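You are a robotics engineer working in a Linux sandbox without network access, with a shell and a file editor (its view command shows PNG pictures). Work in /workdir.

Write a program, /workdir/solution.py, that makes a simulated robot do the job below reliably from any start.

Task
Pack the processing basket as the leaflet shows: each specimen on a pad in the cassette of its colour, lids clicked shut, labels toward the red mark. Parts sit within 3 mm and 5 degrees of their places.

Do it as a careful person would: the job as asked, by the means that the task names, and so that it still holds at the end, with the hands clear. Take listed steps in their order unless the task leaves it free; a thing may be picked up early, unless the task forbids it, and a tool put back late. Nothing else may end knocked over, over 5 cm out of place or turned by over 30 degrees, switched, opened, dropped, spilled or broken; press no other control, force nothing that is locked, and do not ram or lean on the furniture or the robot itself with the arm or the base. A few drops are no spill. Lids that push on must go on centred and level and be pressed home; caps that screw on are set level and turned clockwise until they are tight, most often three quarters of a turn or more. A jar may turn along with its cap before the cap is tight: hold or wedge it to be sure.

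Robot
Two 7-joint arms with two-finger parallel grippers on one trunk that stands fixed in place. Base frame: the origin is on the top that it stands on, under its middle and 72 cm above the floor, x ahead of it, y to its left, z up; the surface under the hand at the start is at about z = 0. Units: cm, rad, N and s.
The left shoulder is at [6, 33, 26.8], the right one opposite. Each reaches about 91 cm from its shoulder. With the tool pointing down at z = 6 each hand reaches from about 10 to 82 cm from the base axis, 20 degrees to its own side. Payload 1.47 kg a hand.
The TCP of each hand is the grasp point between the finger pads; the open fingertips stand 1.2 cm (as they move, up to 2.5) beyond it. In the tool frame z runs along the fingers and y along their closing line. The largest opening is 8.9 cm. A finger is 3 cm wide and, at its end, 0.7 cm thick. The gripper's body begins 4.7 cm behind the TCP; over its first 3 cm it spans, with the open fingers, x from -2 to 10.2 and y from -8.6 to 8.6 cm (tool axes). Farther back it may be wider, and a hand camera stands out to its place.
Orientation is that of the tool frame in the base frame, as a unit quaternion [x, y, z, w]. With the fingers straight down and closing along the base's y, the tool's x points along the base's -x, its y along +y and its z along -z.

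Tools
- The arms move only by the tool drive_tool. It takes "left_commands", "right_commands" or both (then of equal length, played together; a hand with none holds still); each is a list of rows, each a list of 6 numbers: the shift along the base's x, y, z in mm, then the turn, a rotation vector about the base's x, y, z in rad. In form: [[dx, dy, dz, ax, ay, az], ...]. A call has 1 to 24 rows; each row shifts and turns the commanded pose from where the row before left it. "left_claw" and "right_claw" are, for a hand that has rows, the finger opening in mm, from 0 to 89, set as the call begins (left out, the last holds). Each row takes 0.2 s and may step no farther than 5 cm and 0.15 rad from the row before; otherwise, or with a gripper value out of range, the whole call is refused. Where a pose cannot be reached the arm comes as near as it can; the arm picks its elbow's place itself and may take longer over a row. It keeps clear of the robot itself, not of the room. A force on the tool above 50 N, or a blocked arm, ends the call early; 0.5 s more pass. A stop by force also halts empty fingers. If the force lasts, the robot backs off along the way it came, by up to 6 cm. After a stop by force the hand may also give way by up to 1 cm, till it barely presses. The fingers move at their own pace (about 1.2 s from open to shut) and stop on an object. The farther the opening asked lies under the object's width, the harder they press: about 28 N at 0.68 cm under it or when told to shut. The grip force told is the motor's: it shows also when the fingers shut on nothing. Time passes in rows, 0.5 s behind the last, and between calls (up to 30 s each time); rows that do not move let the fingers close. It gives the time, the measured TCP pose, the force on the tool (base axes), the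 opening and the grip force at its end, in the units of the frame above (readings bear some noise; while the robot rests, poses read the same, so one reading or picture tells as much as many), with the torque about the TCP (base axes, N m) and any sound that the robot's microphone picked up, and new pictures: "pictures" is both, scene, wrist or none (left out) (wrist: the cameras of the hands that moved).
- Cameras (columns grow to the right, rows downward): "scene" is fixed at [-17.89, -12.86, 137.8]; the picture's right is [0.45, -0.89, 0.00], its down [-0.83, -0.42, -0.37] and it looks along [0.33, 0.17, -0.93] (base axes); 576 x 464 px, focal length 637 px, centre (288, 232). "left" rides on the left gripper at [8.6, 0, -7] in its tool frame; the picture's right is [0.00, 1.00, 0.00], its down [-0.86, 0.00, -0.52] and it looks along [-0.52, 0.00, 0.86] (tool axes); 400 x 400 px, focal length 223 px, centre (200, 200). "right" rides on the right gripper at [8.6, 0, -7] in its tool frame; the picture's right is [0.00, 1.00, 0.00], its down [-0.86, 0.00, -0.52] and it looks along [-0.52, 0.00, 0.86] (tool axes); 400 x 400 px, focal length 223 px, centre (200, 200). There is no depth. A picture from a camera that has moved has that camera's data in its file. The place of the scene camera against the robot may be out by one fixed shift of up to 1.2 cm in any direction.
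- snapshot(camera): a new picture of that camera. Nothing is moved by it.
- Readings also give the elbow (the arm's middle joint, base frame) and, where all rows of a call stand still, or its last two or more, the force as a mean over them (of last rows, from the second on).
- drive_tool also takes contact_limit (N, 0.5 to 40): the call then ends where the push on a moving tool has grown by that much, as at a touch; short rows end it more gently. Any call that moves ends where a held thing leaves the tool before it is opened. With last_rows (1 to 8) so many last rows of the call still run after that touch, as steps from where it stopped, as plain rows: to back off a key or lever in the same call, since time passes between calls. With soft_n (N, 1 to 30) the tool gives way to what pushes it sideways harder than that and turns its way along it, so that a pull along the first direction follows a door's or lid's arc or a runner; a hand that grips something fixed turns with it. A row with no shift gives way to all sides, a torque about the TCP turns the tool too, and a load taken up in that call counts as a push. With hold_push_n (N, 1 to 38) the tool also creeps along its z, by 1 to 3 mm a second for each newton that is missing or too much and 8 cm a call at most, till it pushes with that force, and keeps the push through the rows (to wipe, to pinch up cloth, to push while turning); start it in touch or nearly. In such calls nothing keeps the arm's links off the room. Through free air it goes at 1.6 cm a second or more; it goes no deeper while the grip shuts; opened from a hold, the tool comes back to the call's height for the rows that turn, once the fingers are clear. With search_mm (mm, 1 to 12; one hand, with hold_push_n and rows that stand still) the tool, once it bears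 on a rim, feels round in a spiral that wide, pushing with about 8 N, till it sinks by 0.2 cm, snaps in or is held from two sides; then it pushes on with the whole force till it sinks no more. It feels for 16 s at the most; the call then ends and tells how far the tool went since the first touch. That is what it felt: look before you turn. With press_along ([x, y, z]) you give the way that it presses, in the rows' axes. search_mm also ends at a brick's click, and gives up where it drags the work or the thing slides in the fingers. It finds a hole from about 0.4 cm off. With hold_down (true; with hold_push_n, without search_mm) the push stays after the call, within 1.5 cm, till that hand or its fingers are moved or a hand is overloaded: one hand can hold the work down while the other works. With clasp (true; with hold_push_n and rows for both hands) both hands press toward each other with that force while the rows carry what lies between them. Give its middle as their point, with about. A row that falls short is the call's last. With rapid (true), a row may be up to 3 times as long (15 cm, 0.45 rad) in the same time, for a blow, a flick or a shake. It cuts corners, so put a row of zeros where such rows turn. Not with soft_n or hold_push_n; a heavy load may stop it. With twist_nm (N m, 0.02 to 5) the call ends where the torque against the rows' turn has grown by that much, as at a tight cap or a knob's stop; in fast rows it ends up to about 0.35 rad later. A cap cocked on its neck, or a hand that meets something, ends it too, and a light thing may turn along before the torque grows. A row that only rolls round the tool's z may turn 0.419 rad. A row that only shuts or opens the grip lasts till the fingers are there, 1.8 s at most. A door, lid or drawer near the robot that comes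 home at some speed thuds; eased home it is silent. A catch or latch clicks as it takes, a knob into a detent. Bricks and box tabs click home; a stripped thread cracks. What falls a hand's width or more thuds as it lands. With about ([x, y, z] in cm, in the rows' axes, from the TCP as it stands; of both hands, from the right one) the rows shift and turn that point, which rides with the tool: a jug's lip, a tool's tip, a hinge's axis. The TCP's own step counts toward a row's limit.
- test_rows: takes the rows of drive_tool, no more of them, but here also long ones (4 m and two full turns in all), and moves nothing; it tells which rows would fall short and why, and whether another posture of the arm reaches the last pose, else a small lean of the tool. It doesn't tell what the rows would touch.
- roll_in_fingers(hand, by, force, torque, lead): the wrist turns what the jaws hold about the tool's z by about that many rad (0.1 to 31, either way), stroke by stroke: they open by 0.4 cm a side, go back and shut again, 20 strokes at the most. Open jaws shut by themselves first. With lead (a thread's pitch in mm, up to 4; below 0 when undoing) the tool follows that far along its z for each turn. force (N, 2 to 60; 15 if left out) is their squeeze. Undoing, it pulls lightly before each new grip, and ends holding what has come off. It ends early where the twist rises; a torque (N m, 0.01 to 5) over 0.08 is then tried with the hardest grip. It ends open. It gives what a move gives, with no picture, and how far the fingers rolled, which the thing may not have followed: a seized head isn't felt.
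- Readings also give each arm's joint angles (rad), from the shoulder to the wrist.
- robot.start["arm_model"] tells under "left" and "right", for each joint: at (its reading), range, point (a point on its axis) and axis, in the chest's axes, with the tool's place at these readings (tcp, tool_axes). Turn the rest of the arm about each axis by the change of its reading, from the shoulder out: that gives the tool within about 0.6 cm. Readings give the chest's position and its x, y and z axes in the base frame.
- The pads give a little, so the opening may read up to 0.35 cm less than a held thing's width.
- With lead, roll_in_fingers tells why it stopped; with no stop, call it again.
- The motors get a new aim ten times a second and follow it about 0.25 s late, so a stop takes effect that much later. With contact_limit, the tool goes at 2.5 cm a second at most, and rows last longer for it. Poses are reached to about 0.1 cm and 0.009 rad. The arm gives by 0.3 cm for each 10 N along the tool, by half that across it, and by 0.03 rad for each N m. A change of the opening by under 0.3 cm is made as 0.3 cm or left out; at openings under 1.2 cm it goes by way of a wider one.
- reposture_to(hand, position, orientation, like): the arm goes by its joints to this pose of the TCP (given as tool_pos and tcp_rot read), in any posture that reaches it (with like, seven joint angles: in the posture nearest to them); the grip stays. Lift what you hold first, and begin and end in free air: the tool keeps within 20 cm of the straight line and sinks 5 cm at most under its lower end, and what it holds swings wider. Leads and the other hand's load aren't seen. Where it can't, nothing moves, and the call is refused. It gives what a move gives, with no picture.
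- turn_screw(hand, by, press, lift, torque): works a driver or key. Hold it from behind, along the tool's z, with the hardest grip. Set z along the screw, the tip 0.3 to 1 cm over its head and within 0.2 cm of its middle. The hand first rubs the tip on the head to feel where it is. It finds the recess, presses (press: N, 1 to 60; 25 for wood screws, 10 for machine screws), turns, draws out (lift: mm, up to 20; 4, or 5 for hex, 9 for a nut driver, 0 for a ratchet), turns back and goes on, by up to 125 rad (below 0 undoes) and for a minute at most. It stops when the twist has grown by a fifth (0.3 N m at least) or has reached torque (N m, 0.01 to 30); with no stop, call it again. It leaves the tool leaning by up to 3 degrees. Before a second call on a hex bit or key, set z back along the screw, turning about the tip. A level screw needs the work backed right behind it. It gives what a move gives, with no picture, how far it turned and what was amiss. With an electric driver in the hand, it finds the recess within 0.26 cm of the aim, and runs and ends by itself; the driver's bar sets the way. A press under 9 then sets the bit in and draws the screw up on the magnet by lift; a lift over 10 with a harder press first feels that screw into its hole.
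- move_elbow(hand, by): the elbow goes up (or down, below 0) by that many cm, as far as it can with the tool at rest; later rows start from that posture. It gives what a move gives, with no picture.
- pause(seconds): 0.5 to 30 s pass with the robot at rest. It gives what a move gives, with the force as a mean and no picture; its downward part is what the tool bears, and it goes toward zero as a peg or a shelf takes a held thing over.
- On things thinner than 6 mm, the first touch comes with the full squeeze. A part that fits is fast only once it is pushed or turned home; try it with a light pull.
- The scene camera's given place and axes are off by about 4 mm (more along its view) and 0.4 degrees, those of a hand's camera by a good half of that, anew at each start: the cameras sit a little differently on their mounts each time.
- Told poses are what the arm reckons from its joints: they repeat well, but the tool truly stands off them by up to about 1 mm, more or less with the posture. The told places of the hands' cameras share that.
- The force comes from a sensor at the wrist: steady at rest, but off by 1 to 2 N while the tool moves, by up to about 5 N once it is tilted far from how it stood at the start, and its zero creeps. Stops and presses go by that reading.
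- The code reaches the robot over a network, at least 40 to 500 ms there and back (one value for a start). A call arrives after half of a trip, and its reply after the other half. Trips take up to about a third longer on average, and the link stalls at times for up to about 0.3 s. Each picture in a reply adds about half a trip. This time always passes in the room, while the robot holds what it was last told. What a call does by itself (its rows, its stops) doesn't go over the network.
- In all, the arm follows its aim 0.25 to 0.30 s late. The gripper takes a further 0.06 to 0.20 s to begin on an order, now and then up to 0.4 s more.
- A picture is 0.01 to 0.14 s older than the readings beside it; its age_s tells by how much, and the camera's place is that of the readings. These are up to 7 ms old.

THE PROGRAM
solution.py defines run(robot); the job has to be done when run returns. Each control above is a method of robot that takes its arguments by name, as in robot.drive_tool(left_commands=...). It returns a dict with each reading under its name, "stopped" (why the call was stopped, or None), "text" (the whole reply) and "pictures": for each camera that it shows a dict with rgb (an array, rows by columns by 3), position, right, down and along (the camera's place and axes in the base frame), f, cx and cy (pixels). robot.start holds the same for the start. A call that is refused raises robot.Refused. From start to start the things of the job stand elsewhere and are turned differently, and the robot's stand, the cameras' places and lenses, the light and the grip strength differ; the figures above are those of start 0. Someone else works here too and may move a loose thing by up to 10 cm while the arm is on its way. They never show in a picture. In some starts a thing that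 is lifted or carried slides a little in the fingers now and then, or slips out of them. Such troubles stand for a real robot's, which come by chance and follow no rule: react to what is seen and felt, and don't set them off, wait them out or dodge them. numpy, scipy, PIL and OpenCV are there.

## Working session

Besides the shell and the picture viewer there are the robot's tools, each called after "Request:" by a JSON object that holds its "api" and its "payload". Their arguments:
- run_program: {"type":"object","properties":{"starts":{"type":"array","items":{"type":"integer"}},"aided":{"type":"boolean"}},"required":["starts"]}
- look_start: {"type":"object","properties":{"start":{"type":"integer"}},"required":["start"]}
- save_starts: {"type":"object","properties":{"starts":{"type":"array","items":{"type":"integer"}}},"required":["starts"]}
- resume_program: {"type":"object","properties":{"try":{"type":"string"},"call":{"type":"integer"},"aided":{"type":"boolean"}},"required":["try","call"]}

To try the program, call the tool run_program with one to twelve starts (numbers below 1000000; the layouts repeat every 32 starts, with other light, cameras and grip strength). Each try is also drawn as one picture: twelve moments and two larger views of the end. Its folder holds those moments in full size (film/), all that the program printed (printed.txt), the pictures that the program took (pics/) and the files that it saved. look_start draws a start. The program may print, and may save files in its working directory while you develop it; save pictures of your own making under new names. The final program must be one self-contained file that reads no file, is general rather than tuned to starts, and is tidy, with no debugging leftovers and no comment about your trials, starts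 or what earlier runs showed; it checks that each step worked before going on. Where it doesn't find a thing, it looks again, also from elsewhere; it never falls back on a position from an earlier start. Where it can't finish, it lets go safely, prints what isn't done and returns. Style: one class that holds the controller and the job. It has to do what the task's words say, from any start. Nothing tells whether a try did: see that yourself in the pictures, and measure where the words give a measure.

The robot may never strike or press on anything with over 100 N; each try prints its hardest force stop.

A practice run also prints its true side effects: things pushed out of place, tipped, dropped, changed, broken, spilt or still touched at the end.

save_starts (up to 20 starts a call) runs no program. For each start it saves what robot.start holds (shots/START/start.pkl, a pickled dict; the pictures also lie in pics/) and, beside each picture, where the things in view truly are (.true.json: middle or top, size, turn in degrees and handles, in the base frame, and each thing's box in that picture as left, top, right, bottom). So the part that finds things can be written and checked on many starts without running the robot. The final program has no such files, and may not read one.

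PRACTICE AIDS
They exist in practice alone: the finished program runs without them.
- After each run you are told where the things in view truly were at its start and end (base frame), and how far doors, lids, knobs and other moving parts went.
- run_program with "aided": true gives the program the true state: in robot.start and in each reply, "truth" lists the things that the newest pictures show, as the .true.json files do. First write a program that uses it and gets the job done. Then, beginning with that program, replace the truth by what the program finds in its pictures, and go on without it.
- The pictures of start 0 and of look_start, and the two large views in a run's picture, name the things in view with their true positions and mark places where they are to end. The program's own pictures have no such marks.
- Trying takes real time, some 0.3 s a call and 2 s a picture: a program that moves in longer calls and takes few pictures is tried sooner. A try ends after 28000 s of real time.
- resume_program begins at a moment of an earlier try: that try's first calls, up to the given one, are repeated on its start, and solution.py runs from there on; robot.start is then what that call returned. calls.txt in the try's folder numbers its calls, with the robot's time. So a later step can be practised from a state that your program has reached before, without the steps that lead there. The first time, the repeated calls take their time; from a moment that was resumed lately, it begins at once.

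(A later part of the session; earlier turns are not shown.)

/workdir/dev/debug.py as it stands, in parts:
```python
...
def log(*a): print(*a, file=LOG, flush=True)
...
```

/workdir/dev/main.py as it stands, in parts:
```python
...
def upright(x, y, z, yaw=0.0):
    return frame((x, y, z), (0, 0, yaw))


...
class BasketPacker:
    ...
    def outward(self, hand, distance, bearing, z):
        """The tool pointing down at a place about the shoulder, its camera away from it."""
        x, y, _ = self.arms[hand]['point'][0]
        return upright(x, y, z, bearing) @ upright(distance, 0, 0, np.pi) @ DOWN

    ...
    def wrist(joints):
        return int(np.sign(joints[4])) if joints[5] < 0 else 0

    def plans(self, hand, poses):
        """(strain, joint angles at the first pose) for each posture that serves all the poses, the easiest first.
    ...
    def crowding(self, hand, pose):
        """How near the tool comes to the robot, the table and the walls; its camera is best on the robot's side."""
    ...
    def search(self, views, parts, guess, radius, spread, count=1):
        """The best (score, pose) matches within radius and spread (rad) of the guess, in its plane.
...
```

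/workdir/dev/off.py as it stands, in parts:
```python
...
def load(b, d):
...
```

```bash
cd /workdir && cat > dev/t_fold.py <<'EOF'
import glob, re
import numpy as np
rows = []
for f in sorted(glob.glob('/workdir/runs/04[2346]_*/log.txt') + glob.glob('/workdir/runs/03[5-9]_*/log.txt') + glob.glob('/workdir/runs/040_*/log.txt')):
    L = open(f).read().split('\n')
    for i, l in enumerate(L):
        m = re.search(r'hover #\d+ (\S+) (\w+) \(0, 0\) cost 0.0 \[(\S+) (\S+) (\S+) y(\S+) t0.0\] \[(.*?)\]', l)
        if m:
            q = np.array(m.group(7).split(), float)
            nxt = L[i + 1:i + 5]
            fail = any('close_on failed' in x for x in nxt[:3]) and not any('drive' in x for x in nxt[:3])
            ok = [x for x in nxt if 'drive' in x]
            q2 = re.search(r'q \[(.*?)\]', ok[0]).group(1) if ok and not fail else ''
            if q[3] > 2.85 or fail: rows.append((q[3], fail, f[14:26], m.group(1), m.group(2), m.group(3), m.group(4), m.group(6), q.tolist(), q2, nxt[2][-10:] if fail else ''))
for r in sorted(rows): print(*r)
EOF
python3 dev/t_fold.py | cut -c1-170 | head -70
```

```text
2.2 True 043_start185 1:cassette left 51.13 39.78 -33.6 [0.0, 0.1, -0.2, 2.2, 0.0, 0.8, 2.4]  e (50/100)
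2.4 True 046_start201 1:cassette left 45.90 28.26 88.7 [0.2, -0.1, -0.1, 2.4, -0.0, 0.8, -1.5]  e (50/100)
2.6 True 042_start175 11:cassette left 24.31 39.20 -178.8 [-1.2, -0.4, 0.7, 2.6, -2.8, -0.8, 2.3]  e (50/100)
2.7 True 043_start188 10:cassette left 23.55 39.86 179.1 [-1.3, -0.4, 0.7, 2.7, -2.8, -0.8, 2.3]  e (50/100)
2.7 True 043_start192 2:cassette left 22.82 33.18 176.7 [-0.8, -0.5, 0.6, 2.7, -2.8, -0.8, 2.6]  e (55/100)
2.8 True 039_start169 2:cassette left 26.37 11.57 -11.5 [0.7, -0.5, 0.2, 2.8, 0.1, 0.8, -2.6]  te (56/90)
2.8 True 043_start189 1:cassette left 33.70 40.36 -177.3 [-0.2, -0.5, -0.0, 2.8, -0.0, 0.8, -0.2]  e (58/100)
2.9 False 039_start121 12:pad left 17.46 11.36 101.5 [1.1, -0.7, 0.0, 2.9, 0.0, 0.9, -0.3]  1.1 -0.3  0.   3.   0.   0.4 -0.3 
2.9 False 039_start129 3:pad right 29.12 -39.28 -173.4 [-0.3, -0.7, -0.0, 2.9, -0.0, 0.9, -0.4] -0.3 -0.3  0.   3.1  0.   0.4 -0.4 
2.9 False 039_start129 3:pad right 29.16 -39.52 -169.3 [-0.3, -0.7, -0.0, 2.9, -0.0, 0.9, -0.5] -0.3 -0.3 -0.   3.1  0.   0.4 -0.4 
2.9 False 039_start129 4:pad right 26.39 -15.68 4.7 [0.7, -0.6, -0.0, 2.9, -0.0, 0.9, -2.5]  0.7 -0.2 -0.   3.  -0.   0.4 -2.5 
2.9 False 039_start129 4:pad right 26.63 -15.56 6.8 [0.7, -0.6, -0.0, 2.9, -0.0, 0.9, -2.5]  0.8 -0.2 -0.   2.9 -0.   0.4 -2.5 
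2.9 False 039_start160 4:pad right 20.63 -11.85 176.4 [1.0, -0.6, 0.0, 2.9, 0.0, 0.9, 1.0]  0.9 -0.3  0.   3.   0.   0.4  1.  
2.9 False 039_start160 5:specimen right 28.24 -19.90 -1.2 [0.6, -0.6, -0.0, 2.9, -0.0, 0.9, -2.6]  0.6 -0.3 -0.   3.  -0.   0.4 -2.6 
2.9 False 039_start162 14:specimen right 31.90 -34.27 -174.5 [-0.0, -0.6, -0.0, 2.9, -0.0, 0.9, -0.1] -0.  -0.3 -0.   3.  -0.   0.4 -0.1 
2.9 False 039_start162 1:cassette left 29.11 46.36 2.5 [-0.5, -0.6, 0.0, 2.9, 0.0, 0.9, 2.6] -0.6 -0.2  0.   3.   0.   0.4  2.7 
2.9 False 039_start162 4:pad right 21.82 -11.26 2.5 [1.0, -0.6, -0.0, 2.9, -0.0, 0.9, -2.2]  1.  -0.2 -0.   3.  -0.   0.4 -2.3 
2.9 False 039_start162 5:specimen right 31.12 -26.29 -174.6 [0.3, -0.6, -0.0, 2.9, 0.0, 0.9, 0.2]  0.3 -0.3  0.   3.   0.   0.4  0.2 
2.9 False 039_start163 13:pad right 25.71 -18.62 5.3 [0.7, -0.7, -0.0, 2.9, -0.0, 0.9, -2.6]  0.7 -0.3 -0.   3.  -0.   0.4 -2.6 
2.9 False 039_start164 14:specimen right 28.39 -44.72 -2.2 [-0.5, -0.7, 0.0, 2.9, 0.0, 0.9, 2.7] -0.5 -0.3  0.   3.   0.   0.4  2.7 
2.9 False 039_start164 14:specimen right 30.41 -40.78 -2.2 [-0.4, -0.6, 0.0, 2.9, 0.0, 0.9, 2.8] -0.4 -0.3  0.1  3.   0.   0.4  2.8 
2.9 False 039_start164 6:specimen right 29.32 -20.73 -2.1 [0.5, -0.6, -0.0, 2.9, -0.0, 0.9, -2.6]  0.5 -0.3 -0.   3.  -0.   0.4 -2.6 
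2.9 False 039_start165 14:specimen right 31.73 -30.83 -179.7 [0.1, -0.6, -0.0, 2.9, 0.0, 0.9, 0.1]  0.1 -0.3 -0.   3.   0.   0.4  0.1 
2.9 False 039_start165 4:pad right 23.12 -15.37 4.7 [0.8, -0.7, -0.0, 2.9, -0.0, 0.9, -2.4]  0.8 -0.3 -0.   3.  -0.   0.4 -2.4 
2.9 False 039_start166 2:cassette left 25.01 16.36 -6.4 [0.7, -0.7, -0.0, 2.9, -0.0, 0.9, -2.5]  0.7 -0.3 -0.   3.  -0.   0.4 -2.5 
2.9 False 039_start166 2:cassette left 25.41 16.30 173.1 [0.7, -0.6, 0.0, 2.9, 0.0, 0.9, 0.6]  
2.9 False 039_start166 6:specimen right 29.18 -20.31 -5.9 [0.5, -0.6, -0.0, 2.9, -0.0, 0.9, -2.5]  0.5 -0.2 -0.   3.  -0.   0.4 -2.5 
2.9 False 039_start167 12:pad right 20.81 -11.03 179.3 [1.0, -0.6, -0.0, 2.9, -0.0, 0.9, 1.0]  1.  -0.3  0.   3.  -0.   0.4  1.  
2.9 False 039_start167 15:specimen right 28.67 -19.13 -179.6 [0.6, -0.6, -0.0, 2.9, -0.0, 0.9, 0.5]  0.6 -0.2  0.   3.   0.   0.4  0.5 
2.9 False 039_start168 14:specimen right 30.55 -41.17 -0.9 [-0.4, -0.6, 0.0, 2.9, 0.0, 0.9, 2.8] -0.4 -0.3  0.1  3.   0.   0.4  2.8 
2.9 False 039_start168 15:specimen right 30.98 -25.26 -0.9 [0.3, -0.6, -0.0, 2.9, -0.0, 0.9, -2.8]  0.3 -0.3 -0.   3.  -0.   0.4 -2.8 
2.9 False 039_start168 5:specimen right 30.84 -33.23 179.0 [-0.0, -0.7, -0.0, 2.9, -0.0, 0.9, 0.0] -0.  -0.3 -0.   3.  -0.   0.4  0.  
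2.9 False 039_start169 10:cassette left 29.90 30.25 -11.9 [0.1, -0.7, 0.0, 2.9, 0.0, 0.9, 3.0] -0.1 -0.4  0.3  3.1  0.3  0.4  2.9 
2.9 False 039_start169 11:cassette left 28.11 20.82 -11.9 [0.4, -0.7, 0.1, 2.9, 0.1, 0.9, -2.9]  0.4 -0.3  0.1  3.   0.1  0.4 -2.9 
2.9 False 039_start169 2:cassette left 25.89 14.63 -12.5 [0.5, -0.6, 0.2, 2.9, 0.2, 0.9, -2.7]  0.5 -0.2  0.3  2.9  0.1  0.4 -2.7 
2.9 False 039_start169 6:specimen right 30.24 -27.85 -11.9 [0.2, -0.7, -0.0, 2.9, -0.0, 0.9, -2.7]  0.3 -0.3 -0.   3.  -0.   0.4 -2.7 
2.9 False 039_start172 10:cassette left 30.25 33.56 175.8 [-0.0, -0.7, 0.0, 2.9, 0.0, 0.9, -0.1] -0.  -0.3  0.   3.   0.   0.4 -0.1 
2.9 False 039_start172 10:cassette left 30.39 33.47 172.7 [-0.0, -0.7, -0.0, 2.9, -0.0, 0.9, -0.1]  
2.9 False 039_start172 13:pad right 23.17 -50.85 -3.2 [-0.8, -0.7, 0.0, 2.9, 0.0, 0.9, 2.4] -0.8 -0.3  0.   3.   0.   0.4  2.3 
2.9 False 039_start172 15:specimen right 31.27 -35.09 178.6 [-0.1, -0.7, -0.0, 2.9, 0.0, 0.9, -0.1] -0.1 -0.3  0.   3.   0.   0.4 -0.1 
2.9 False 039_start172 5:specimen right 31.07 -42.89 -1.3 [-0.4, -0.6, 0.0, 2.9, 0.0, 0.9, 2.8] -0.4 -0.2  0.   3.   0.   0.4  2.8 
2.9 False 039_start172 6:specimen right 31.35 -26.95 178.7 [0.2, -0.6, 0.0, 2.9, 0.0, 0.9, 0.3]  0.2 -0.3  0.   3.   0.   0.4  0.2 
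2.9 False 042_start173 12:pad right 25.57 -14.39 6.2 [0.8, -0.6, -0.0, 2.9, -0.0, 0.9, -2.5]  0.8 -0.2 -0.   3.  -0.   0.4 -2.5 
2.9 False 042_start173 1:cassette left 28.97 42.38 -167.8 [-0.4, -0.7, -0.0, 2.9, -0.0, 0.9, -0.2] -0.4 -0.3 -0.   3.  -0.   0.4 -0.2 
2.9 False 042_start174 11:cassette left 30.86 33.91 175.3 [-0.0, -0.7, -0.0, 2.9, 0.0, 0.9, -0.1] -0.  -0.3 -0.   3.  -0.   0.4 -0.2 
2.9 False 042_start174 2:cassette left 29.53 25.51 164.8 [0.3, -0.7, 0.0, 2.9, 0.0, 0.9, 0.0]  0.3 -0.3  0.1  3.   0.1  0.4  0.2 
2.9 False 042_start175 10:cassette left 24.51 48.64 175.2 [-0.7, -0.7, -0.0, 2.9, -0.0, 0.9, -0.8] -0.7 -0.3 -0.   3.1 -0.   0.4 -0.7 
2.9 False 042_start175 5:specimen right 29.47 -25.31 175.2 [0.3, -0.7, 0.0, 2.9, 0.0, 0.9, 0.4]  0.3 -0.3  0.   3.   0.   0.4  0.4 
2.9 False 042_start176 1:cassette left 30.36 41.30 -176.9 [-0.3, -0.6, -0.0, 2.9, 0.0, 0.9, -0.3] -0.3 -0.3  0.   3.  -0.   0.4 -0.2 
2.9 False 042_start176 3:pad right 22.98 -14.70 3.1 [0.8, -0.7, -0.0, 2.9, -0.0, 0.9, -2.4]  0.9 -0.3 -0.1  3.  -0.   0.4 -2.4 
2.9 False 042_start176 5:specimen right 32.44 -29.85 -174.5 [0.1, -0.6, 0.0, 2.9, 0.0, 0.9, 0.0]  0.1 -0.2 -0.   3.  -0.   0.4  0.  
2.9 False 042_start178 14:specimen right 31.60 -38.30 -177.9 [-0.2, -0.6, 0.0, 2.9, 0.0, 0.9, -0.2] -0.2 -0.3 -0.   3.  -0.   0.4 -0.2 
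2.9 False 042_start178 15:specimen right 30.98 -22.47 2.1 [0.4, -0.6, -0.0, 2.9, -0.0, 0.9, -2.8]  0.4 -0.2 -0.1  3.  -0.   0.4 -2.8 
2.9 False 042_start178 1:cassette left 30.82 43.73 1.6 [-0.4, -0.6, 0.0, 2.9, 0.0, 0.9, 2.7] -0.5 -0.2  0.1  3.   0.   0.4  2.8 
2.9 False 042_start178 3:pad right 22.95 -14.71 1.6 [0.8, -0.7, -0.0, 2.9, -0.0, 0.9, -2.3]  0.8 -0.3 -0.   3.  -0.   0.4 -2.3 
2.9 False 042_start178 5:specimen right 31.19 -30.42 -178.0 [0.1, -0.7, 0.0, 2.9, 0.0, 0.9, 0.1]  0.1 -0.3  0.   3.   0.   0.4  0.1 
2.9 False 042_start179 14:specimen right 30.09 -45.60 -1.0 [-0.5, -0.6, 0.0, 2.9, 0.0, 0.8, 2.7] -0.5 -0.2  0.   3.   0.   0.4  2.7 
2.9 False 042_start179 15:specimen right 30.30 -29.75 179.0 [0.1, -0.7, 0.0, 2.9, 0.0, 0.9, 0.1]  0.1 -0.3  0.   3.   0.   0.4  0.1 
2.9 False 042_start179 2:cassette left 25.67 15.09 -3.0 [0.8, -0.6, -0.0, 2.9, -0.0, 0.9, -2.4]  0.8 -0.2 -0.   3.  -0.   0.4 -2.4 
2.9 False 042_start179 5:specimen right 30.23 -37.60 179.0 [-0.2, -0.7, -0.0, 2.9, -0.0, 0.9, -0.2] -0.2 -0.3 -0.   3.  -0.   0.4 -0.2 
2.9 False 042_start179 6:specimen right 30.24 -21.81 -1.0 [0.5, -0.6, -0.0, 2.9, -0.0, 0.9, -2.7]  0.5 -0.2 -0.   3.  -0.   0.4 -2.7 
2.9 False 042_start179 6:specimen right 30.29 -21.60 -1.0 [0.5, -0.6, -0.0, 2.9, -0.0, 0.9, -2.7]  0.5 -0.2 -0.   3.  -0.   0.4 -2.7 
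2.9 False 042_start180 13:pad right 24.52 -15.80 -2.0 [0.8, -0.7, -0.0, 2.9, -0.0, 0.9, -2.3]  0.8 -0.3 -0.   3.  -0.   0.4 -2.4 
2.9 False 042_start180 14:specimen right 32.13 -39.63 179.5 [-0.2, -0.6, -0.0, 2.9, -0.0, 0.9, -0.2] -0.2 -0.2 -0.   3.  -0.   0.4 -0.2 
2.9 False 042_start180 5:specimen right 32.42 -31.63 179.5 [0.0, -0.6, 0.0, 2.9, 0.0, 0.9, 0.0]  0.  -0.3  0.   3.   0.   0.4  0.  
2.9 False 042_start181 10:cassette left 30.02 28.34 173.4 [0.2, -0.7, 0.0, 2.9, 0.0, 0.9, 0.1]  0.2 -0.3  0.   3.1 -0.   0.4  0.1 
2.9 False 042_start181 11:cassette left 28.90 19.01 -6.6 [0.6, -0.6, -0.0, 2.9, -0.0, 0.9, -2.7]  0.6 -0.2 -0.   3.  -0.   0.4 -2.7 
2.9 False 042_start181 5:specimen right 27.15 -45.62 173.4 [-0.5, -0.7, -0.0, 2.9, -0.0, 0.9, -0.4] -0.5 -0.3 -0.   3.  -0.   0.4 -0.4 
2.9 False 042_start182 11:cassette left 26.68 18.15 174.9 [0.6, -0.7, 0.0, 2.9, 0.0, 0.9, 0.5]  0.6 -0.3  0.   3.   0.   0.4  0.5 
2.9 False 042_start182 14:specimen right 22.30 -51.87 169.0 [-0.8, -0.7, -0.0, 2.9, -0.0, 0.9, -0.7] -0.8 -0.3 -0.   3.  -0.   0.4 -0.7 
```

```bash
cd /workdir && python3 dev/t_fold.py | grep -E "^3|True" | grep -v "^2.[0-8]" | cut -c1-170 | head -50; python3 - <<'EOF'
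import pickle
s=pickle.load(open('/workdir/shots/7/start.pkl','rb'))
print(s['arm_model']['right']['range'], s['arm_model']['right']['point'][0])
EOF
```

```text
2.9 True 043_start186 1:cassette left 31.31 41.31 -174.1 [-0.3, -0.6, 0.0, 2.9, 0.0, 0.9, -0.2]  e (50/100)
3.0 False 039_start121 13:pad left 9.59 9.95 101.5 [1.4, -0.8, 0.0, 3.0, 0.0, 0.9, 0.0]  1.4 -0.4  0.   3.1  0.   0.4  0.  
3.0 False 039_start129 12:pad right 28.29 -31.40 -173.4 [0.1, -0.8, -0.0, 3.0, -0.0, 1.0, -0.0]  0.1 -0.4  0.   3.1  0.   0.4 -0.1 
3.0 False 039_start129 12:pad right 28.29 -31.58 -175.3 [0.1, -0.8, 0.0, 3.0, 0.0, 1.0, -0.0]  0.1 -0.4 -0.   3.1  0.   0.5 -0.  
3.0 False 039_start129 13:pad right 27.24 -23.64 -175.3 [0.4, -0.8, 0.0, 3.0, 0.0, 0.9, 0.3]  0.4 -0.4  0.   3.1  0.   0.4  0.3 
3.0 False 039_start129 13:pad right 27.40 -23.55 -173.1 [0.4, -0.8, 0.0, 3.0, 0.0, 0.9, 0.3]  0.4 -0.4  0.   3.1  0.   0.4  0.3 
3.0 False 039_start129 2:cassette left 24.12 21.44 -175.3 [0.5, -0.9, 0.1, 3.0, 0.1, 1.0, 0.6]  0.5 -0.5  0.2  3.2  0.2  0.5  0.6 
3.0 False 039_start160 14:specimen right 28.18 -27.79 178.8 [0.2, -0.8, 0.0, 3.0, 0.0, 1.0, 0.3]  0.2 -0.4  0.   3.1  0.   0.4  0.2 
3.0 False 039_start162 13:pad right 22.57 -19.03 -177.5 [0.7, -0.9, 0.0, 3.0, 0.0, 1.0, 0.6]  0.7 -0.5  0.   3.1  0.   0.5  0.6 
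3.0 False 039_start163 10:cassette left 16.12 52.04 7.6 [-1.1, -0.9, 0.0, 3.0, 0.0, 1.0, 2.2] -1.1 -0.5  0.   3.1  0.1  0.5  2.1 
3.0 False 039_start163 12:pad right 26.46 -26.58 -174.7 [0.3, -0.9, 0.1, 3.0, 0.0, 1.0, 0.2]  0.3 -0.5  0.1  3.1  0.1  0.5  0.2 
3.0 False 039_start163 12:pad right 26.49 -27.08 -174.2 [0.2, -0.9, 0.1, 3.0, 0.0, 1.0, 0.1]  0.2 -0.5  0.1  3.1  0.1  0.5  0.1 
3.0 False 039_start164 2:cassette left 24.48 19.60 -3.0 [0.5, -0.8, 0.2, 3.0, 0.1, 1.0, -2.7]  0.5 -0.4  0.2  3.1  0.2  0.4 -2.6 
3.0 False 039_start164 5:specimen right 28.68 -36.73 -2.1 [-0.2, -0.8, 0.0, 3.0, 0.0, 1.0, 3.0] -0.3 -0.4  0.3  3.1  0.2  0.5  2.9 
3.0 False 039_start166 10:cassette left 28.52 36.06 174.1 [-0.1, -0.8, -0.0, 3.0, -0.0, 1.0, -0.2] -0.1 -0.4 -0.   3.1 -0.   0.4 -0.2 
3.0 False 039_start166 11:cassette left 27.72 26.70 174.1 [0.3, -0.8, 0.0, 3.0, 0.0, 1.0, 0.2]  0.3 -0.4  0.   3.1  0.   0.4  0.2 
3.0 False 039_start166 14:specimen right 26.57 -43.98 174.1 [-0.5, -0.8, 0.0, 3.0, 0.0, 0.9, -0.4] -0.5 -0.4 -0.   3.1 -0.   0.4 -0.4 
3.0 False 039_start166 15:specimen right 28.33 -28.25 174.1 [0.2, -0.8, 0.0, 3.0, 0.0, 1.0, 0.3]  0.2 -0.4  0.   3.1  0.   0.4  0.3 
3.0 False 039_start166 5:specimen right 27.55 -36.21 174.1 [-0.2, -0.9, 0.0, 3.0, 0.0, 1.0, -0.1] -0.2 -0.5  0.   3.1  0.   0.5 -0.1 
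3.0 False 039_start167 10:cassette left 22.35 47.26 -179.6 [-0.7, -0.9, 0.0, 3.0, 0.0, 1.0, -0.7] -0.7 -0.5  0.   3.1  0.   0.5 -0.7 
3.0 False 039_start167 14:specimen right 28.83 -35.00 -179.6 [-0.1, -0.8, -0.0, 3.0, -0.0, 1.0, -0.1] -0.1 -0.4 -0.   3.1 -0.   0.4 -0.1 
3.0 False 039_start167 5:specimen right 28.79 -27.05 -179.6 [0.2, -0.8, 0.0, 3.0, 0.0, 0.9, 0.2]  0.2 -0.4  0.   3.1  0.   0.4  0.2 
3.0 False 039_start168 2:cassette left 24.39 20.00 178.3 [0.6, -0.8, 0.0, 3.0, 0.0, 1.0, 0.6]  0.6 -0.4  0.   3.1  0.   0.4  0.6 
3.0 False 039_start168 4:pad right 23.24 -17.07 -1.7 [0.8, -0.8, -0.0, 3.0, -0.0, 0.9, -2.4]  0.8 -0.4 -0.   3.1 -0.   0.4 -2.4 
3.0 False 039_start169 14:specimen right 21.46 -49.95 -11.7 [-0.8, -0.8, 0.0, 3.0, 0.0, 1.0, 2.5] -0.9 -0.4  0.   3.1  0.   0.4  2.5 
3.0 False 039_start172 11:cassette left 25.29 21.74 178.7 [0.2, -0.9, 0.3, 3.0, 0.3, 1.0, 0.3]  0.3 -0.4  0.4  3.1  0.4  0.5  0.3 
3.0 False 042_start173 13:pad right 27.71 -30.25 -173.8 [0.1, -0.9, 0.0, 3.0, 0.0, 1.0, 0.0]  0.1 -0.4  0.   3.1  0.   0.5 -0.  
3.0 False 042_start173 3:pad right 28.77 -38.18 -173.8 [-0.2, -0.8, -0.0, 3.0, -0.0, 0.9, -0.3] -0.2 -0.4 -0.   3.1 -0.   0.4 -0.3 
3.0 False 042_start173 4:pad right 26.64 -22.32 -173.8 [0.5, -0.8, -0.0, 3.0, -0.0, 0.9, 0.4]  0.5 -0.4 -0.   3.1 -0.   0.4  0.3 
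3.0 False 042_start174 12:pad right 22.88 -19.67 -9.2 [0.6, -0.9, 0.0, 3.0, 0.0, 1.0, -2.3]  0.6 -0.5  0.   3.1  0.   0.5 -2.3 
3.0 False 042_start174 14:specimen right 27.64 -36.92 169.3 [-0.2, -0.8, -0.0, 3.0, -0.0, 1.0, 0.0] -0.2 -0.4 -0.   3.1 -0.   0.5  0.  
3.0 False 042_start174 5:specimen right 29.27 -28.82 169.3 [0.2, -0.7, -0.0, 3.0, -0.0, 0.9, 0.4]  0.2 -0.4  0.   3.1 -0.   0.4  0.4 
3.0 False 042_start175 14:specimen right 28.54 -33.35 175.3 [-0.0, -0.8, -0.0, 3.0, -0.0, 1.0, 0.1] -0.  -0.4 -0.   3.1  0.   0.5  0.1 
3.0 False 042_start175 4:pad right 22.31 -16.77 -2.9 [0.8, -0.8, -0.0, 3.0, -0.0, 1.0, -2.3]  0.8 -0.4 -0.   3.1 -0.   0.4 -2.3 
3.0 False 042_start176 12:pad right 23.81 -22.66 -176.9 [0.4, -0.9, 0.1, 3.0, 0.1, 1.0, 0.4]  0.3 -0.5  0.4  3.2  0.4  0.5  0.2 
3.0 False 042_start176 2:cassette left 22.52 20.86 -170.9 [0.5, -0.9, 0.2, 3.0, 0.1, 1.0, 0.7]  1.5 -1.2 -1.4  3.1 -1.4  1.2  1.6 
3.0 False 042_start177 12:pad right 19.40 -14.96 -1.8 [1.0, -0.8, -0.0, 3.0, -0.0, 1.0, -2.2]  1.  -0.4 -0.   3.1 -0.   0.5 -2.2 
3.0 False 042_start177 14:specimen right 27.01 -38.80 179.6 [-0.3, -0.9, 0.0, 3.0, 0.0, 1.0, -0.3] -0.3 -0.5  0.   3.1  0.   0.5 -0.3 
3.0 False 042_start177 15:specimen right 27.07 -22.98 179.6 [0.4, -0.8, 0.0, 3.0, 0.0, 0.9, 0.4]  0.4 -0.4  0.   3.1  0.   0.4  0.4 
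3.0 False 042_start177 5:specimen right 27.07 -30.84 179.7 [0.0, -0.9, 0.1, 3.0, 0.1, 1.0, 0.1]  0.1 -0.5  0.1  3.2  0.1  0.5  0.1 
3.0 False 042_start179 11:cassette left 26.07 24.58 179.0 [0.4, -0.9, 0.0, 3.0, 0.0, 1.0, 0.4]  0.4 -0.5  0.   3.1  0.   0.5  0.3 
3.0 False 042_start180 10:cassette left 25.96 44.16 179.5 [-0.5, -0.8, -0.0, 3.0, -0.0, 1.0, -0.5] -0.5 -0.4 -0.   3.1 -0.   0.4 -0.5 
3.0 False 042_start180 12:pad right 24.45 -23.80 178.0 [0.4, -0.9, 0.1, 3.0, 0.1, 1.0, 0.4]  0.2 -0.5  0.4  3.2  0.4  0.5  0.2 
3.0 False 042_start180 2:cassette left 25.88 25.31 178.0 [0.3, -0.9, 0.1, 3.0, 0.0, 1.0, 0.3]  0.3 -0.5  0.1  3.2  0.1  0.5  0.3 
3.0 False 042_start181 15:specimen right 28.12 -37.70 173.4 [-0.2, -0.8, -0.0, 3.0, -0.0, 1.0, -0.1] -0.2 -0.4 -0.   3.1 -0.   0.4 -0.1 
3.0 False 042_start181 4:pad right 18.41 -52.69 -8.4 [-1.0, -0.8, 0.0, 3.0, 0.0, 0.9, 2.3] -1.  -0.4  0.   3.1  0.   0.4  2.2 
3.0 False 042_start181 6:specimen right 28.82 -29.68 173.4 [0.1, -0.8, 0.0, 3.0, 0.0, 1.0, 0.3]  0.1 -0.4  0.   3.1  0.   0.4  0.3 
3.0 False 042_start182 10:cassette left 27.72 27.67 174.9 [0.2, -0.8, 0.0, 3.0, 0.0, 1.0, 0.1]  0.2 -0.4 -0.   3.1  0.   0.4  0.1 
3.0 False 042_start182 5:specimen right 23.84 -44.07 168.9 [-0.6, -0.9, 0.1, 3.0, 0.1, 1.0, -0.4] -0.6 -0.5  0.1  3.2  0.1  0.5 -0.4 
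3.0 False 042_start182 6:specimen right 26.91 -28.39 168.9 [0.2, -0.9, 0.0, 3.0, 0.0, 1.0, 0.4]  0.2 -0.5  0.1  3.1  0.1  0.5  0.4 
[[-3.05433, 3.05433], [-2.02458, 2.05949], [-3.05433, 3.05433], [-0.05236, 3.15905], [-3.05433, 3.05433], [-1.65806, 3.10669], [-3.05433, 3.05433]] [6.0, -33.0, 0.0]
```

```bash
cd /workdir && cat > dev/t_fold2.py <<'EOF'
import glob, re
import numpy as np
rows = []
for f in sorted(glob.glob('/workdir/runs/04[02346]_*/log.txt') + glob.glob('/workdir/runs/03[5-9]_*/log.txt')):
    L = open(f).read().split('\n')
    for i, l in enumerate(L):
        m = re.search(r'hover #\d+ (\S+) (\w+) \(0, 0\) cost 0.0 \[(\S+) (\S+) (\S+) y(\S+) t0.0\] \[(.*?)\]', l)
        if m:
            q = np.array(m.group(7).split(), float)
            nxt = L[i + 1:i + 5]
            fail = any('close_on failed' in x for x in nxt[:3]) and not any('drive' in x for x in nxt[:3])
            ok = [x for x in nxt if 'drive' in x]
            q2 = re.search(r'q \[(.*?)\]', ok[0]).group(1) if ok and not fail else ''
            d = np.hypot(float(m.group(3)) - 6, float(m.group(4)) - (33 if m.group(2) == 'left' else -33))
            if d < 21.4 and q[5] > 0: rows.append((round(d, 2), fail, f[14:26], m.group(1), m.group(2), q.tolist(), q2))
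for r in sorted(rows): print(*r)
EOF
python3 dev/t_fold2.py | cut -c1-150 | head -40
```

```text
18.3 False 046_start202 11:cassette left [0.1, -1.1, 0.2, 3.1, 0.2, 1.2, 0.1]  1.  -1.5 -1.5  3.2 -1.5  1.5  1. 
18.31 False 043_start190 12:pad right [0.2, -1.1, 0.2, 3.1, 0.2, 1.2, 0.3]  1.1 -1.2 -1.3  3.2 -1.3  1.2  1.1
18.76 False 039_start168 13:pad right [0.3, -1.1, 0.2, 3.1, 0.2, 1.1, 0.3]  1.1 -0.9 -1.1  3.1 -1.1  0.9  1.1
18.99 False 042_start173 2:cassette left [0.4, -1.1, 0.3, 3.1, 0.3, 1.1, 0.3]  1.3 -1.  -1.2  3.1 -1.2  1.   1.2
19.13 False 046_start205 2:cassette left [0.4, -1.0, 0.2, 3.1, 0.2, 1.1, 0.3]  1.3 -1.  -1.2  3.1 -1.2  1.   1.2
19.78 True 043_start190 2:cassette left [0.2, -1.0, 0.2, 3.1, 0.2, 1.1, 0.2] 
19.84 False 046_start197 13:pad right [0.4, -1.0, 0.1, 3.1, 0.1, 1.1, 0.3]  1.4 -1.3 -1.4  3.1 -1.4  1.3  1.2
19.91 False 042_start179 12:pad right [0.5, -1.0, 0.2, 3.1, 0.1, 1.1, 0.5]  1.5 -1.3 -1.4  3.1 -1.4  1.3  1.4
20.03 False 042_start178 4:pad right [0.4, -1.0, 0.1, 3.1, 0.1, 1.1, 0.4]  1.4 -1.3 -1.4  3.1 -1.4  1.3  1.3
20.05 False 039_start165 12:pad right [0.4, -1.0, 0.1, 3.1, 0.1, 1.1, 0.3]  1.4 -1.3 -1.4  3.1 -1.4  1.3  1.3
20.1 False 043_start187 2:cassette left [0.4, -1.0, 0.2, 3.1, 0.1, 1.1, 0.5]  1.4 -1.2 -1.4  3.1 -1.4  1.2  1.4
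20.34 True 039_start167 13:pad right [0.6, -1.0, 0.1, 3.0, 0.1, 1.1, 0.6] 
20.42 True 046_start199 13:pad right [0.6, -0.9, 0.1, 3.0, 0.1, 1.0, 0.7] 
20.43 True 039_start167 13:pad right [0.6, -1.0, 0.1, 3.0, 0.1, 1.1, 0.7] 
20.48 True 046_start208 2:cassette left [0.5, -0.9, 0.2, 3.0, 0.2, 1.1, 0.6] 
20.5 False 042_start176 2:cassette left [0.5, -0.9, 0.2, 3.0, 0.1, 1.0, 0.7]  1.5 -1.2 -1.4  3.1 -1.4  1.2  1.6
20.53 True 046_start199 13:pad right [0.7, -0.9, 0.1, 3.0, 0.1, 1.0, 0.7] 
20.57 False 043_start187 12:pad right [0.4, -0.9, 0.1, 3.0, 0.1, 1.0, 0.4]  0.4 -0.5  0.2  3.2  0.3  0.5  0.3
20.59 False 042_start176 12:pad right [0.4, -0.9, 0.1, 3.0, 0.1, 1.0, 0.4]  0.3 -0.5  0.4  3.2  0.4  0.5  0.2
20.62 False 042_start180 12:pad right [0.4, -0.9, 0.1, 3.0, 0.1, 1.0, 0.4]  0.2 -0.5  0.4  3.2  0.4  0.5  0.2
20.64 False 046_start208 13:pad right [0.4, -0.9, 0.1, 3.0, 0.1, 1.0, 0.4]  0.3 -0.5  0.3  3.2  0.3  0.5  0.2
20.65 True 039_start165 10:cassette left [-0.9, -0.9, 0.1, 3.0, 0.1, 1.0, -0.8] 
21.0 False 042_start182 5:specimen right [-0.6, -0.9, 0.1, 3.0, 0.1, 1.0, -0.4] -0.6 -0.5  0.1  3.2  0.1  0.5 -0.4
21.01 False 042_start184 5:specimen right [-0.2, -0.9, 0.1, 3.0, 0.1, 1.0, -0.0] -0.1 -0.5  0.1  3.2  0.1  0.5 -0. 
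21.16 False 046_start203 13:pad right [0.7, -0.9, 0.1, 3.0, 0.1, 1.0, 0.8]  0.7 -0.5  0.1  3.2  0.1  0.5  0.7
21.18 False 042_start177 5:specimen right [0.0, -0.9, 0.1, 3.0, 0.1, 1.0, 0.1]  0.1 -0.5  0.1  3.2  0.1  0.5  0.1
21.2 False 042_start184 4:pad right [0.7, -0.9, 0.1, 3.0, 0.1, 1.0, -2.3]  0.7 -0.5  0.1  3.2  0.1  0.5 -2.3
21.21 False 046_start202 13:pad right [0.7, -0.9, 0.1, 3.0, 0.1, 1.0, 0.8]  0.7 -0.5  0.1  3.1  0.1  0.5  0.7
21.22 False 046_start203 2:cassette left [0.3, -0.9, 0.1, 3.0, 0.1, 1.0, 0.2]  0.3 -0.5  0.1  3.2  0.1  0.5  0.2
21.32 False 042_start180 2:cassette left [0.3, -0.9, 0.1, 3.0, 0.0, 1.0, 0.3]  0.3 -0.5  0.1  3.2  0.1  0.5  0.3
21.33 False 039_start163 12:pad right [0.2, -0.9, 0.1, 3.0, 0.0, 1.0, 0.1]  0.2 -0.5  0.1  3.1  0.1  0.5  0.1
```

```bash
cd /workdir && cat dev/off.py | head -40; cat > dev/t_fold3.py <<'EOF'
import pickle, numpy as np
from types import SimpleNamespace as R
from main import *
np.set_printoptions(precision=2, suppress=True, linewidth=200)
s = pickle.load(open('/workdir/shots/7/start.pkl', 'rb'))
b = BasketPacker(R(start=s)); b.bench = upright(22, 7, 0, 0)
for hand, bear in (('right', 0.74), ('left', -0.65)):
  for d in (17, 18, 19, 20, 20.5, 21, 21.5, 22, 23):
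    for tw in (0.74, 0.74 - np.pi):
        low = b.outward(hand, d, bear, 3.6) @ upright(0, 0, 0, tw * np.sign(bear))
        print(hand, d, round(tw, 1), round(b.crowding(hand, low), 1), [(round(c, 2), b.wrist(q), round(q[3], 3), round(q[4], 2)) for c, q in b.plans(hand, [low])])
EOF
python3 dev/t_fold3.py | sed 's/np.float64//g'
```

```text
# offline replay of recorded views
import sys, pickle, time, glob
sys.path.insert(0, '/workdir/dev')
from main import *
import main
np.set_printoptions(precision=2, suppress=True, linewidth=200)
def fmt(T): return '[%.2f %.2f %.2f y%.1f t%.1f]' % (*T[:3, 3], np.degrees(yaw_of(T)), np.degrees(tilt_of(T)))
class Fake:
    Refused = Exception
    def __init__(s, start): s.start = start
    def snapshot(s, camera): return {'pictures': {camera: s.pic}}
def packer(start=7):
    b = BasketPacker(Fake(pickle.load(open('/workdir/shots/%d/start.pkl' % (start % 32), 'rb'))))
    return b
def bench(b):
    b.robot.pic = b.robot.start['pictures']['scene']; b.find_bench()
def views(run):
    return [d for f in sorted(glob.glob('/workdir/runs/%s/views*.pkl' % run)) for d in pickle.load(open(f, 'rb'))]
def rgb(d):
    im = d['pic']['rgb']
    return im if im.ndim == 3 else cv2.imdecode(im, 1)
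def load(b, d):
    b.robot.pic = dict(d['pic'], rgb=rgb(d)); b.state.update(d['state']); b.mount[d['hand']] = d['mount']; b.basket = d['basket']
    b.excess = d.get('excess', dict.fromkeys(HANDS, 0.0))
    b.packed = [part(*p) for p in d['packed']]; b.sightings = [part(*p) for p in d.get('sightings', [])]
    b.held = part(*d['held']) if d['held'] else None
    b.tray_yaw = d.get('tray_yaw', -np.pi / 2)
    if d.get('bench') is not None: b.bench = d['bench']
    if b.held: b.held.hand = d['hand']; b.held.grasp = Record(**d['grasp']) if d.get('grasp') else None
    return b.look(d['hand'])
def draw(b, view, parts, scale=2.5):
    im = cv2.resize(np.clip(view.rgb[..., ::-1] * 1.2, 0, 255).astype('u1'), None, fx=scale, fy=scale, interpolation=cv2.INTER_CUBIC)
    for p in parts:
        for pts, col in ((p.shape.marks[:, :3], (0, 0, 255)), (p.shape.hull, (255, 0, 255))):
            if len(pts):
                w = carry(p.pose, pts)
                for q, ok in zip(b.project(view, w), b.visible(view, w, parts)):
                    cv2.circle(im, tuple(np.round((q + 0.5) * scale - 0.5).astype(int).tolist()), 2, col if ok else (255, 128, 0), -1)
    return im
right 17 0.7 0.7 [((1.36), 1, (2.846), (2.48)), ((2.21), -1, (2.815), (-2.67))]
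right 17 -2.4 3.1 [((1.36), -1, (2.845), (-2.48)), ((1.36), 1, (2.846), (2.48))]
right 18 0.7 0.7 [((1.37), 1, (2.811), (2.48)), ((2.18), -1, (2.782), (-2.66)), ((2.99), 0, (3.139), (1.48))]
right 18 -2.4 2.7 [((1.37), -1, (2.811), (-2.48)), ((1.37), 1, (2.811), (2.48))]
right 19 0.7 0.7 [((1.37), 1, (2.776), (2.48)), ((2.15), -1, (2.747), (-2.65)), ((2.75), 0, (3.136), (1.16))]
right 19 -2.4 2.2 [((1.36), -1, (2.775), (-2.48)), ((1.37), 1, (2.776), (2.48))]
right 20 0.7 0.7 [((1.36), 1, (2.74), (2.48)), ((2.13), -1, (2.713), (-2.64)), ((2.28), 0, (3.138), (0.86))]
right 20 -2.4 1.8 [((1.35), -1, (2.739), (-2.48)), ((1.36), 1, (2.74), (2.48)), ((3.28), 0, (3.138), (0.86))]
right 20.5 0.7 0.7 [((1.35), 1, (2.722), (2.48)), ((1.92), 0, (3.139), (0.69)), ((2.11), -1, (2.696), (-2.64))]
right 20.5 -2.4 1.6 [((1.35), -1, (2.721), (-2.48)), ((1.35), 1, (2.722), (2.48)), ((1.91), 0, (3.139), (0.69))]
right 21 0.7 0.7 [((1.34), 1, (2.703), (2.49)), ((1.4), 0, (3.139), (0.48)), ((2.1), -1, (2.679), (-2.63))]
right 21 -2.4 1.3 [((1.34), -1, (2.703), (-2.49)), ((1.34), 1, (2.703), (2.49)), ((1.4), 0, (3.139), (0.48))]
right 21.5 0.7 0.7 [((0.15), 0, (3.139), (0.05)), ((1.33), 1, (2.685), (2.49)), ((2.09), -1, (2.662), (-2.63))]
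right 21.5 -2.4 1.1 [((0.15), 0, (3.139), (0.05)), ((1.33), -1, (2.684), (-2.49)), ((1.33), 1, (2.685), (2.49))]
right 22 0.7 0.7 [((0.0), 0, (3.122), (-0.0)), ((1.32), 1, (2.666), (2.49)), ((2.07), -1, (2.645), (-2.62))]
right 22 -2.4 0.9 [((0.0), 0, (3.122), (-0.0)), ((1.32), -1, (2.666), (-2.49)), ((1.32), 1, (2.666), (2.49))]
right 23 0.7 0.7 [((0.0), 0, (3.088), (-0.0)), ((1.3), 1, (2.629), (2.5)), ((2.05), -1, (2.61), (-2.62))]
right 23 -2.4 0.4 [((0.0), 0, (3.088), (-0.0)), ((1.3), -1, (2.628), (-2.5)), ((1.3), 1, (2.629), (2.5))]
left 17 0.7 0.8 [((1.35), 1, (2.846), (2.48)), ((2.21), -1, (2.815), (-2.67))]
left 17 -2.4 3.1 [((1.35), 1, (2.846), (2.48)), ((1.36), -1, (2.846), (-2.48))]
left 18 0.7 0.8 [((1.36), 1, (2.811), (2.48)), ((2.18), -1, (2.782), (-2.66)), ((2.98), 0, (3.139), (1.47))]
left 18 -2.4 2.7 [((1.36), 1, (2.811), (2.48)), ((1.37), -1, (2.811), (-2.48))]
left 19 0.7 0.8 [((1.36), 1, (2.775), (2.48)), ((2.15), -1, (2.747), (-2.65)), ((2.75), 0, (3.136), (1.16))]
left 19 -2.4 2.3 [((1.36), 1, (2.775), (2.48)), ((1.36), -1, (2.776), (-2.48))]
left 20 0.7 0.8 [((1.35), 1, (2.74), (2.48)), ((2.13), -1, (2.714), (-2.64)), ((2.27), 0, (3.138), (0.86))]
left 20 -2.4 1.8 [((1.35), 1, (2.739), (2.48)), ((1.36), -1, (2.74), (-2.48)), ((3.27), 0, (3.138), (0.86))]
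left 20.5 0.7 0.8 [((1.35), 1, (2.721), (2.48)), ((1.91), 0, (3.139), (0.69)), ((2.11), -1, (2.697), (-2.64))]
left 20.5 -2.4 1.6 [((1.35), 1, (2.721), (2.48)), ((1.35), -1, (2.721), (-2.48)), ((1.91), 0, (3.139), (0.69))]
left 21 0.7 0.8 [((1.34), 1, (2.703), (2.49)), ((1.38), 0, (3.139), (0.48)), ((2.1), -1, (2.679), (-2.63))]
left 21 -2.4 1.4 [((1.34), 1, (2.703), (2.49)), ((1.34), -1, (2.703), (-2.49)), ((1.38), 0, (3.139), (0.48))]
left 21.5 0.7 0.8 [((0.16), 0, (3.139), (0.05)), ((1.33), 1, (2.685), (2.49)), ((2.09), -1, (2.662), (-2.63))]
left 21.5 -2.4 1.1 [((0.16), 0, (3.139), (0.05)), ((1.33), 1, (2.685), (2.49)), ((1.33), -1, (2.685), (-2.49))]
left 22 0.7 0.8 [((0.0), 0, (3.122), (-0.0)), ((1.32), 1, (2.666), (2.49)), ((2.07), -1, (2.645), (-2.62))]
left 22 -2.4 0.9 [((0.0), 0, (3.122), (-0.0)), ((1.32), 1, (2.666), (2.49)), ((1.32), -1, (2.666), (-2.49))]
left 23 0.7 0.8 [((0.0), 0, (3.088), (-0.0)), ((1.3), 1, (2.629), (2.5)), ((2.05), -1, (2.611), (-2.62))]
left 23 -2.4 0.5 [((0.0), 0, (3.088), (-0.0)), ((1.3), 1, (2.629), (2.5)), ((1.3), -1, (2.629), (-2.5))]
```

```bash
cd /workdir && sed -n 760,796p dev/main.py; cat dev/ed.py
```

```text
        if item.kind in UPTURNED.values():
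            face = [(x, y, item.shape.size[2]) for x, y in product(np.linspace(-1.7, 1.7, 13), repeat=2)]
            darker, lighter = np.percentile(self.sample(view, view.maps['grey'], carry(pose, face)), (20, 80))
            return darker > 0.87 * lighter and mean(view.maps[item.colour], face) > 0.3
        return True

    def in_basket(self, pose):
        return self.basket is not None and (abs(carry(inv(self.basket), pose[:3, 3])[:2]) < (9, 4)).all()

    def detect(self, view, item, centre, radius):
        """Poses of parts like this one that lie flat within radius of a point on the table, the surest first."""
        if item.kind in PLATES + ('basket',):
            floor = [part('tier')]
            matches = [match for z in ((0.8, 1.5, 2.2) if item.kind == 'basket' else (0.3,))
                       for match in self.search([view], floor, upright(*centre, z), radius, np.pi / 2, 4)]
            fits = [(score, self.lock([view], floor, pose, LOOSE[:3] + (0.03, 0.03, 0.1)))
                    for score, pose in matches if score > 0.3]
            poses = [pose for _, pose in distinct([(3 * fit.count - 2 * fit.probes, fit.pose) for score, fit in fits
                                                   if max(score, fit.share) > 0.75 and fit.count > 40], 8)]
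            if item.kind == 'basket':
                return [raised(pose, -1.5) for pose in sorted(poses, key=lambda pose: -pose[2, 3])
                        if self.looks_right(view, floor[0], pose)]
        else:
            guess = upright(*centre, GRIPS[item.kind].rests[-1], self.tray_yaw)
            matches = self.search([view], [part(item.kind, item.colour)], guess, radius, np.pi / 2, 5)
            poses = [pose for score, pose in matches if score > {'lid': 0.85, 'specimen': 0.42}.get(item.kind, 0.6)]
        return [pose for pose in poses if self.looks_right(view, item, pose) and not self.in_basket(pose)]

    def stations(self, kind):
        """Hands and poses to look over the bench from, first where this kind most likely lies."""
        tray = {'basket': -5, 'cassette': 24, 'tier': 24, 'cover': 24}.get(kind, -34)
        for x, y in sorted(product((9, -5), (24, -5, -34, -55)), key=lambda spot: abs(spot[1] - tray)):
            spot = self.bench @ upright(x, y, 0)
            hand = min(HANDS, key=lambda hand: self.polar(hand, spot)[0])
            distance, bearing = self.polar(hand, spot)
            if distance < 45:
                yield hand, self.outward(hand, max(distance + 8, 22), bearing, 28)
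import re
PATH = '/workdir/dev/main.py'
class Ed:
    def __init__(e): e.s = open(PATH).read()
    def sub(e, old, new, many=False):
        assert e.s.count(old) >= 1, old
        assert many or e.s.count(old) == 1, ('many', old)
        e.s = e.s.replace(old, new)
    def method(e, name, new):
        m = re.search(r'(    @staticmethod\n)?    def %s\(.*?(?=\n(    @staticmethod\n    def |    def |    # -----|\ndef ))' % name, e.s, re.S)
        assert m, name
        e.s = e.s[:m.start()] + new.strip('\n') + ('\n' if new.strip() else '') + e.s[m.end() + (0 if new.strip() else 1):]
    def save(e): open(PATH, 'w').write(e.s)
```

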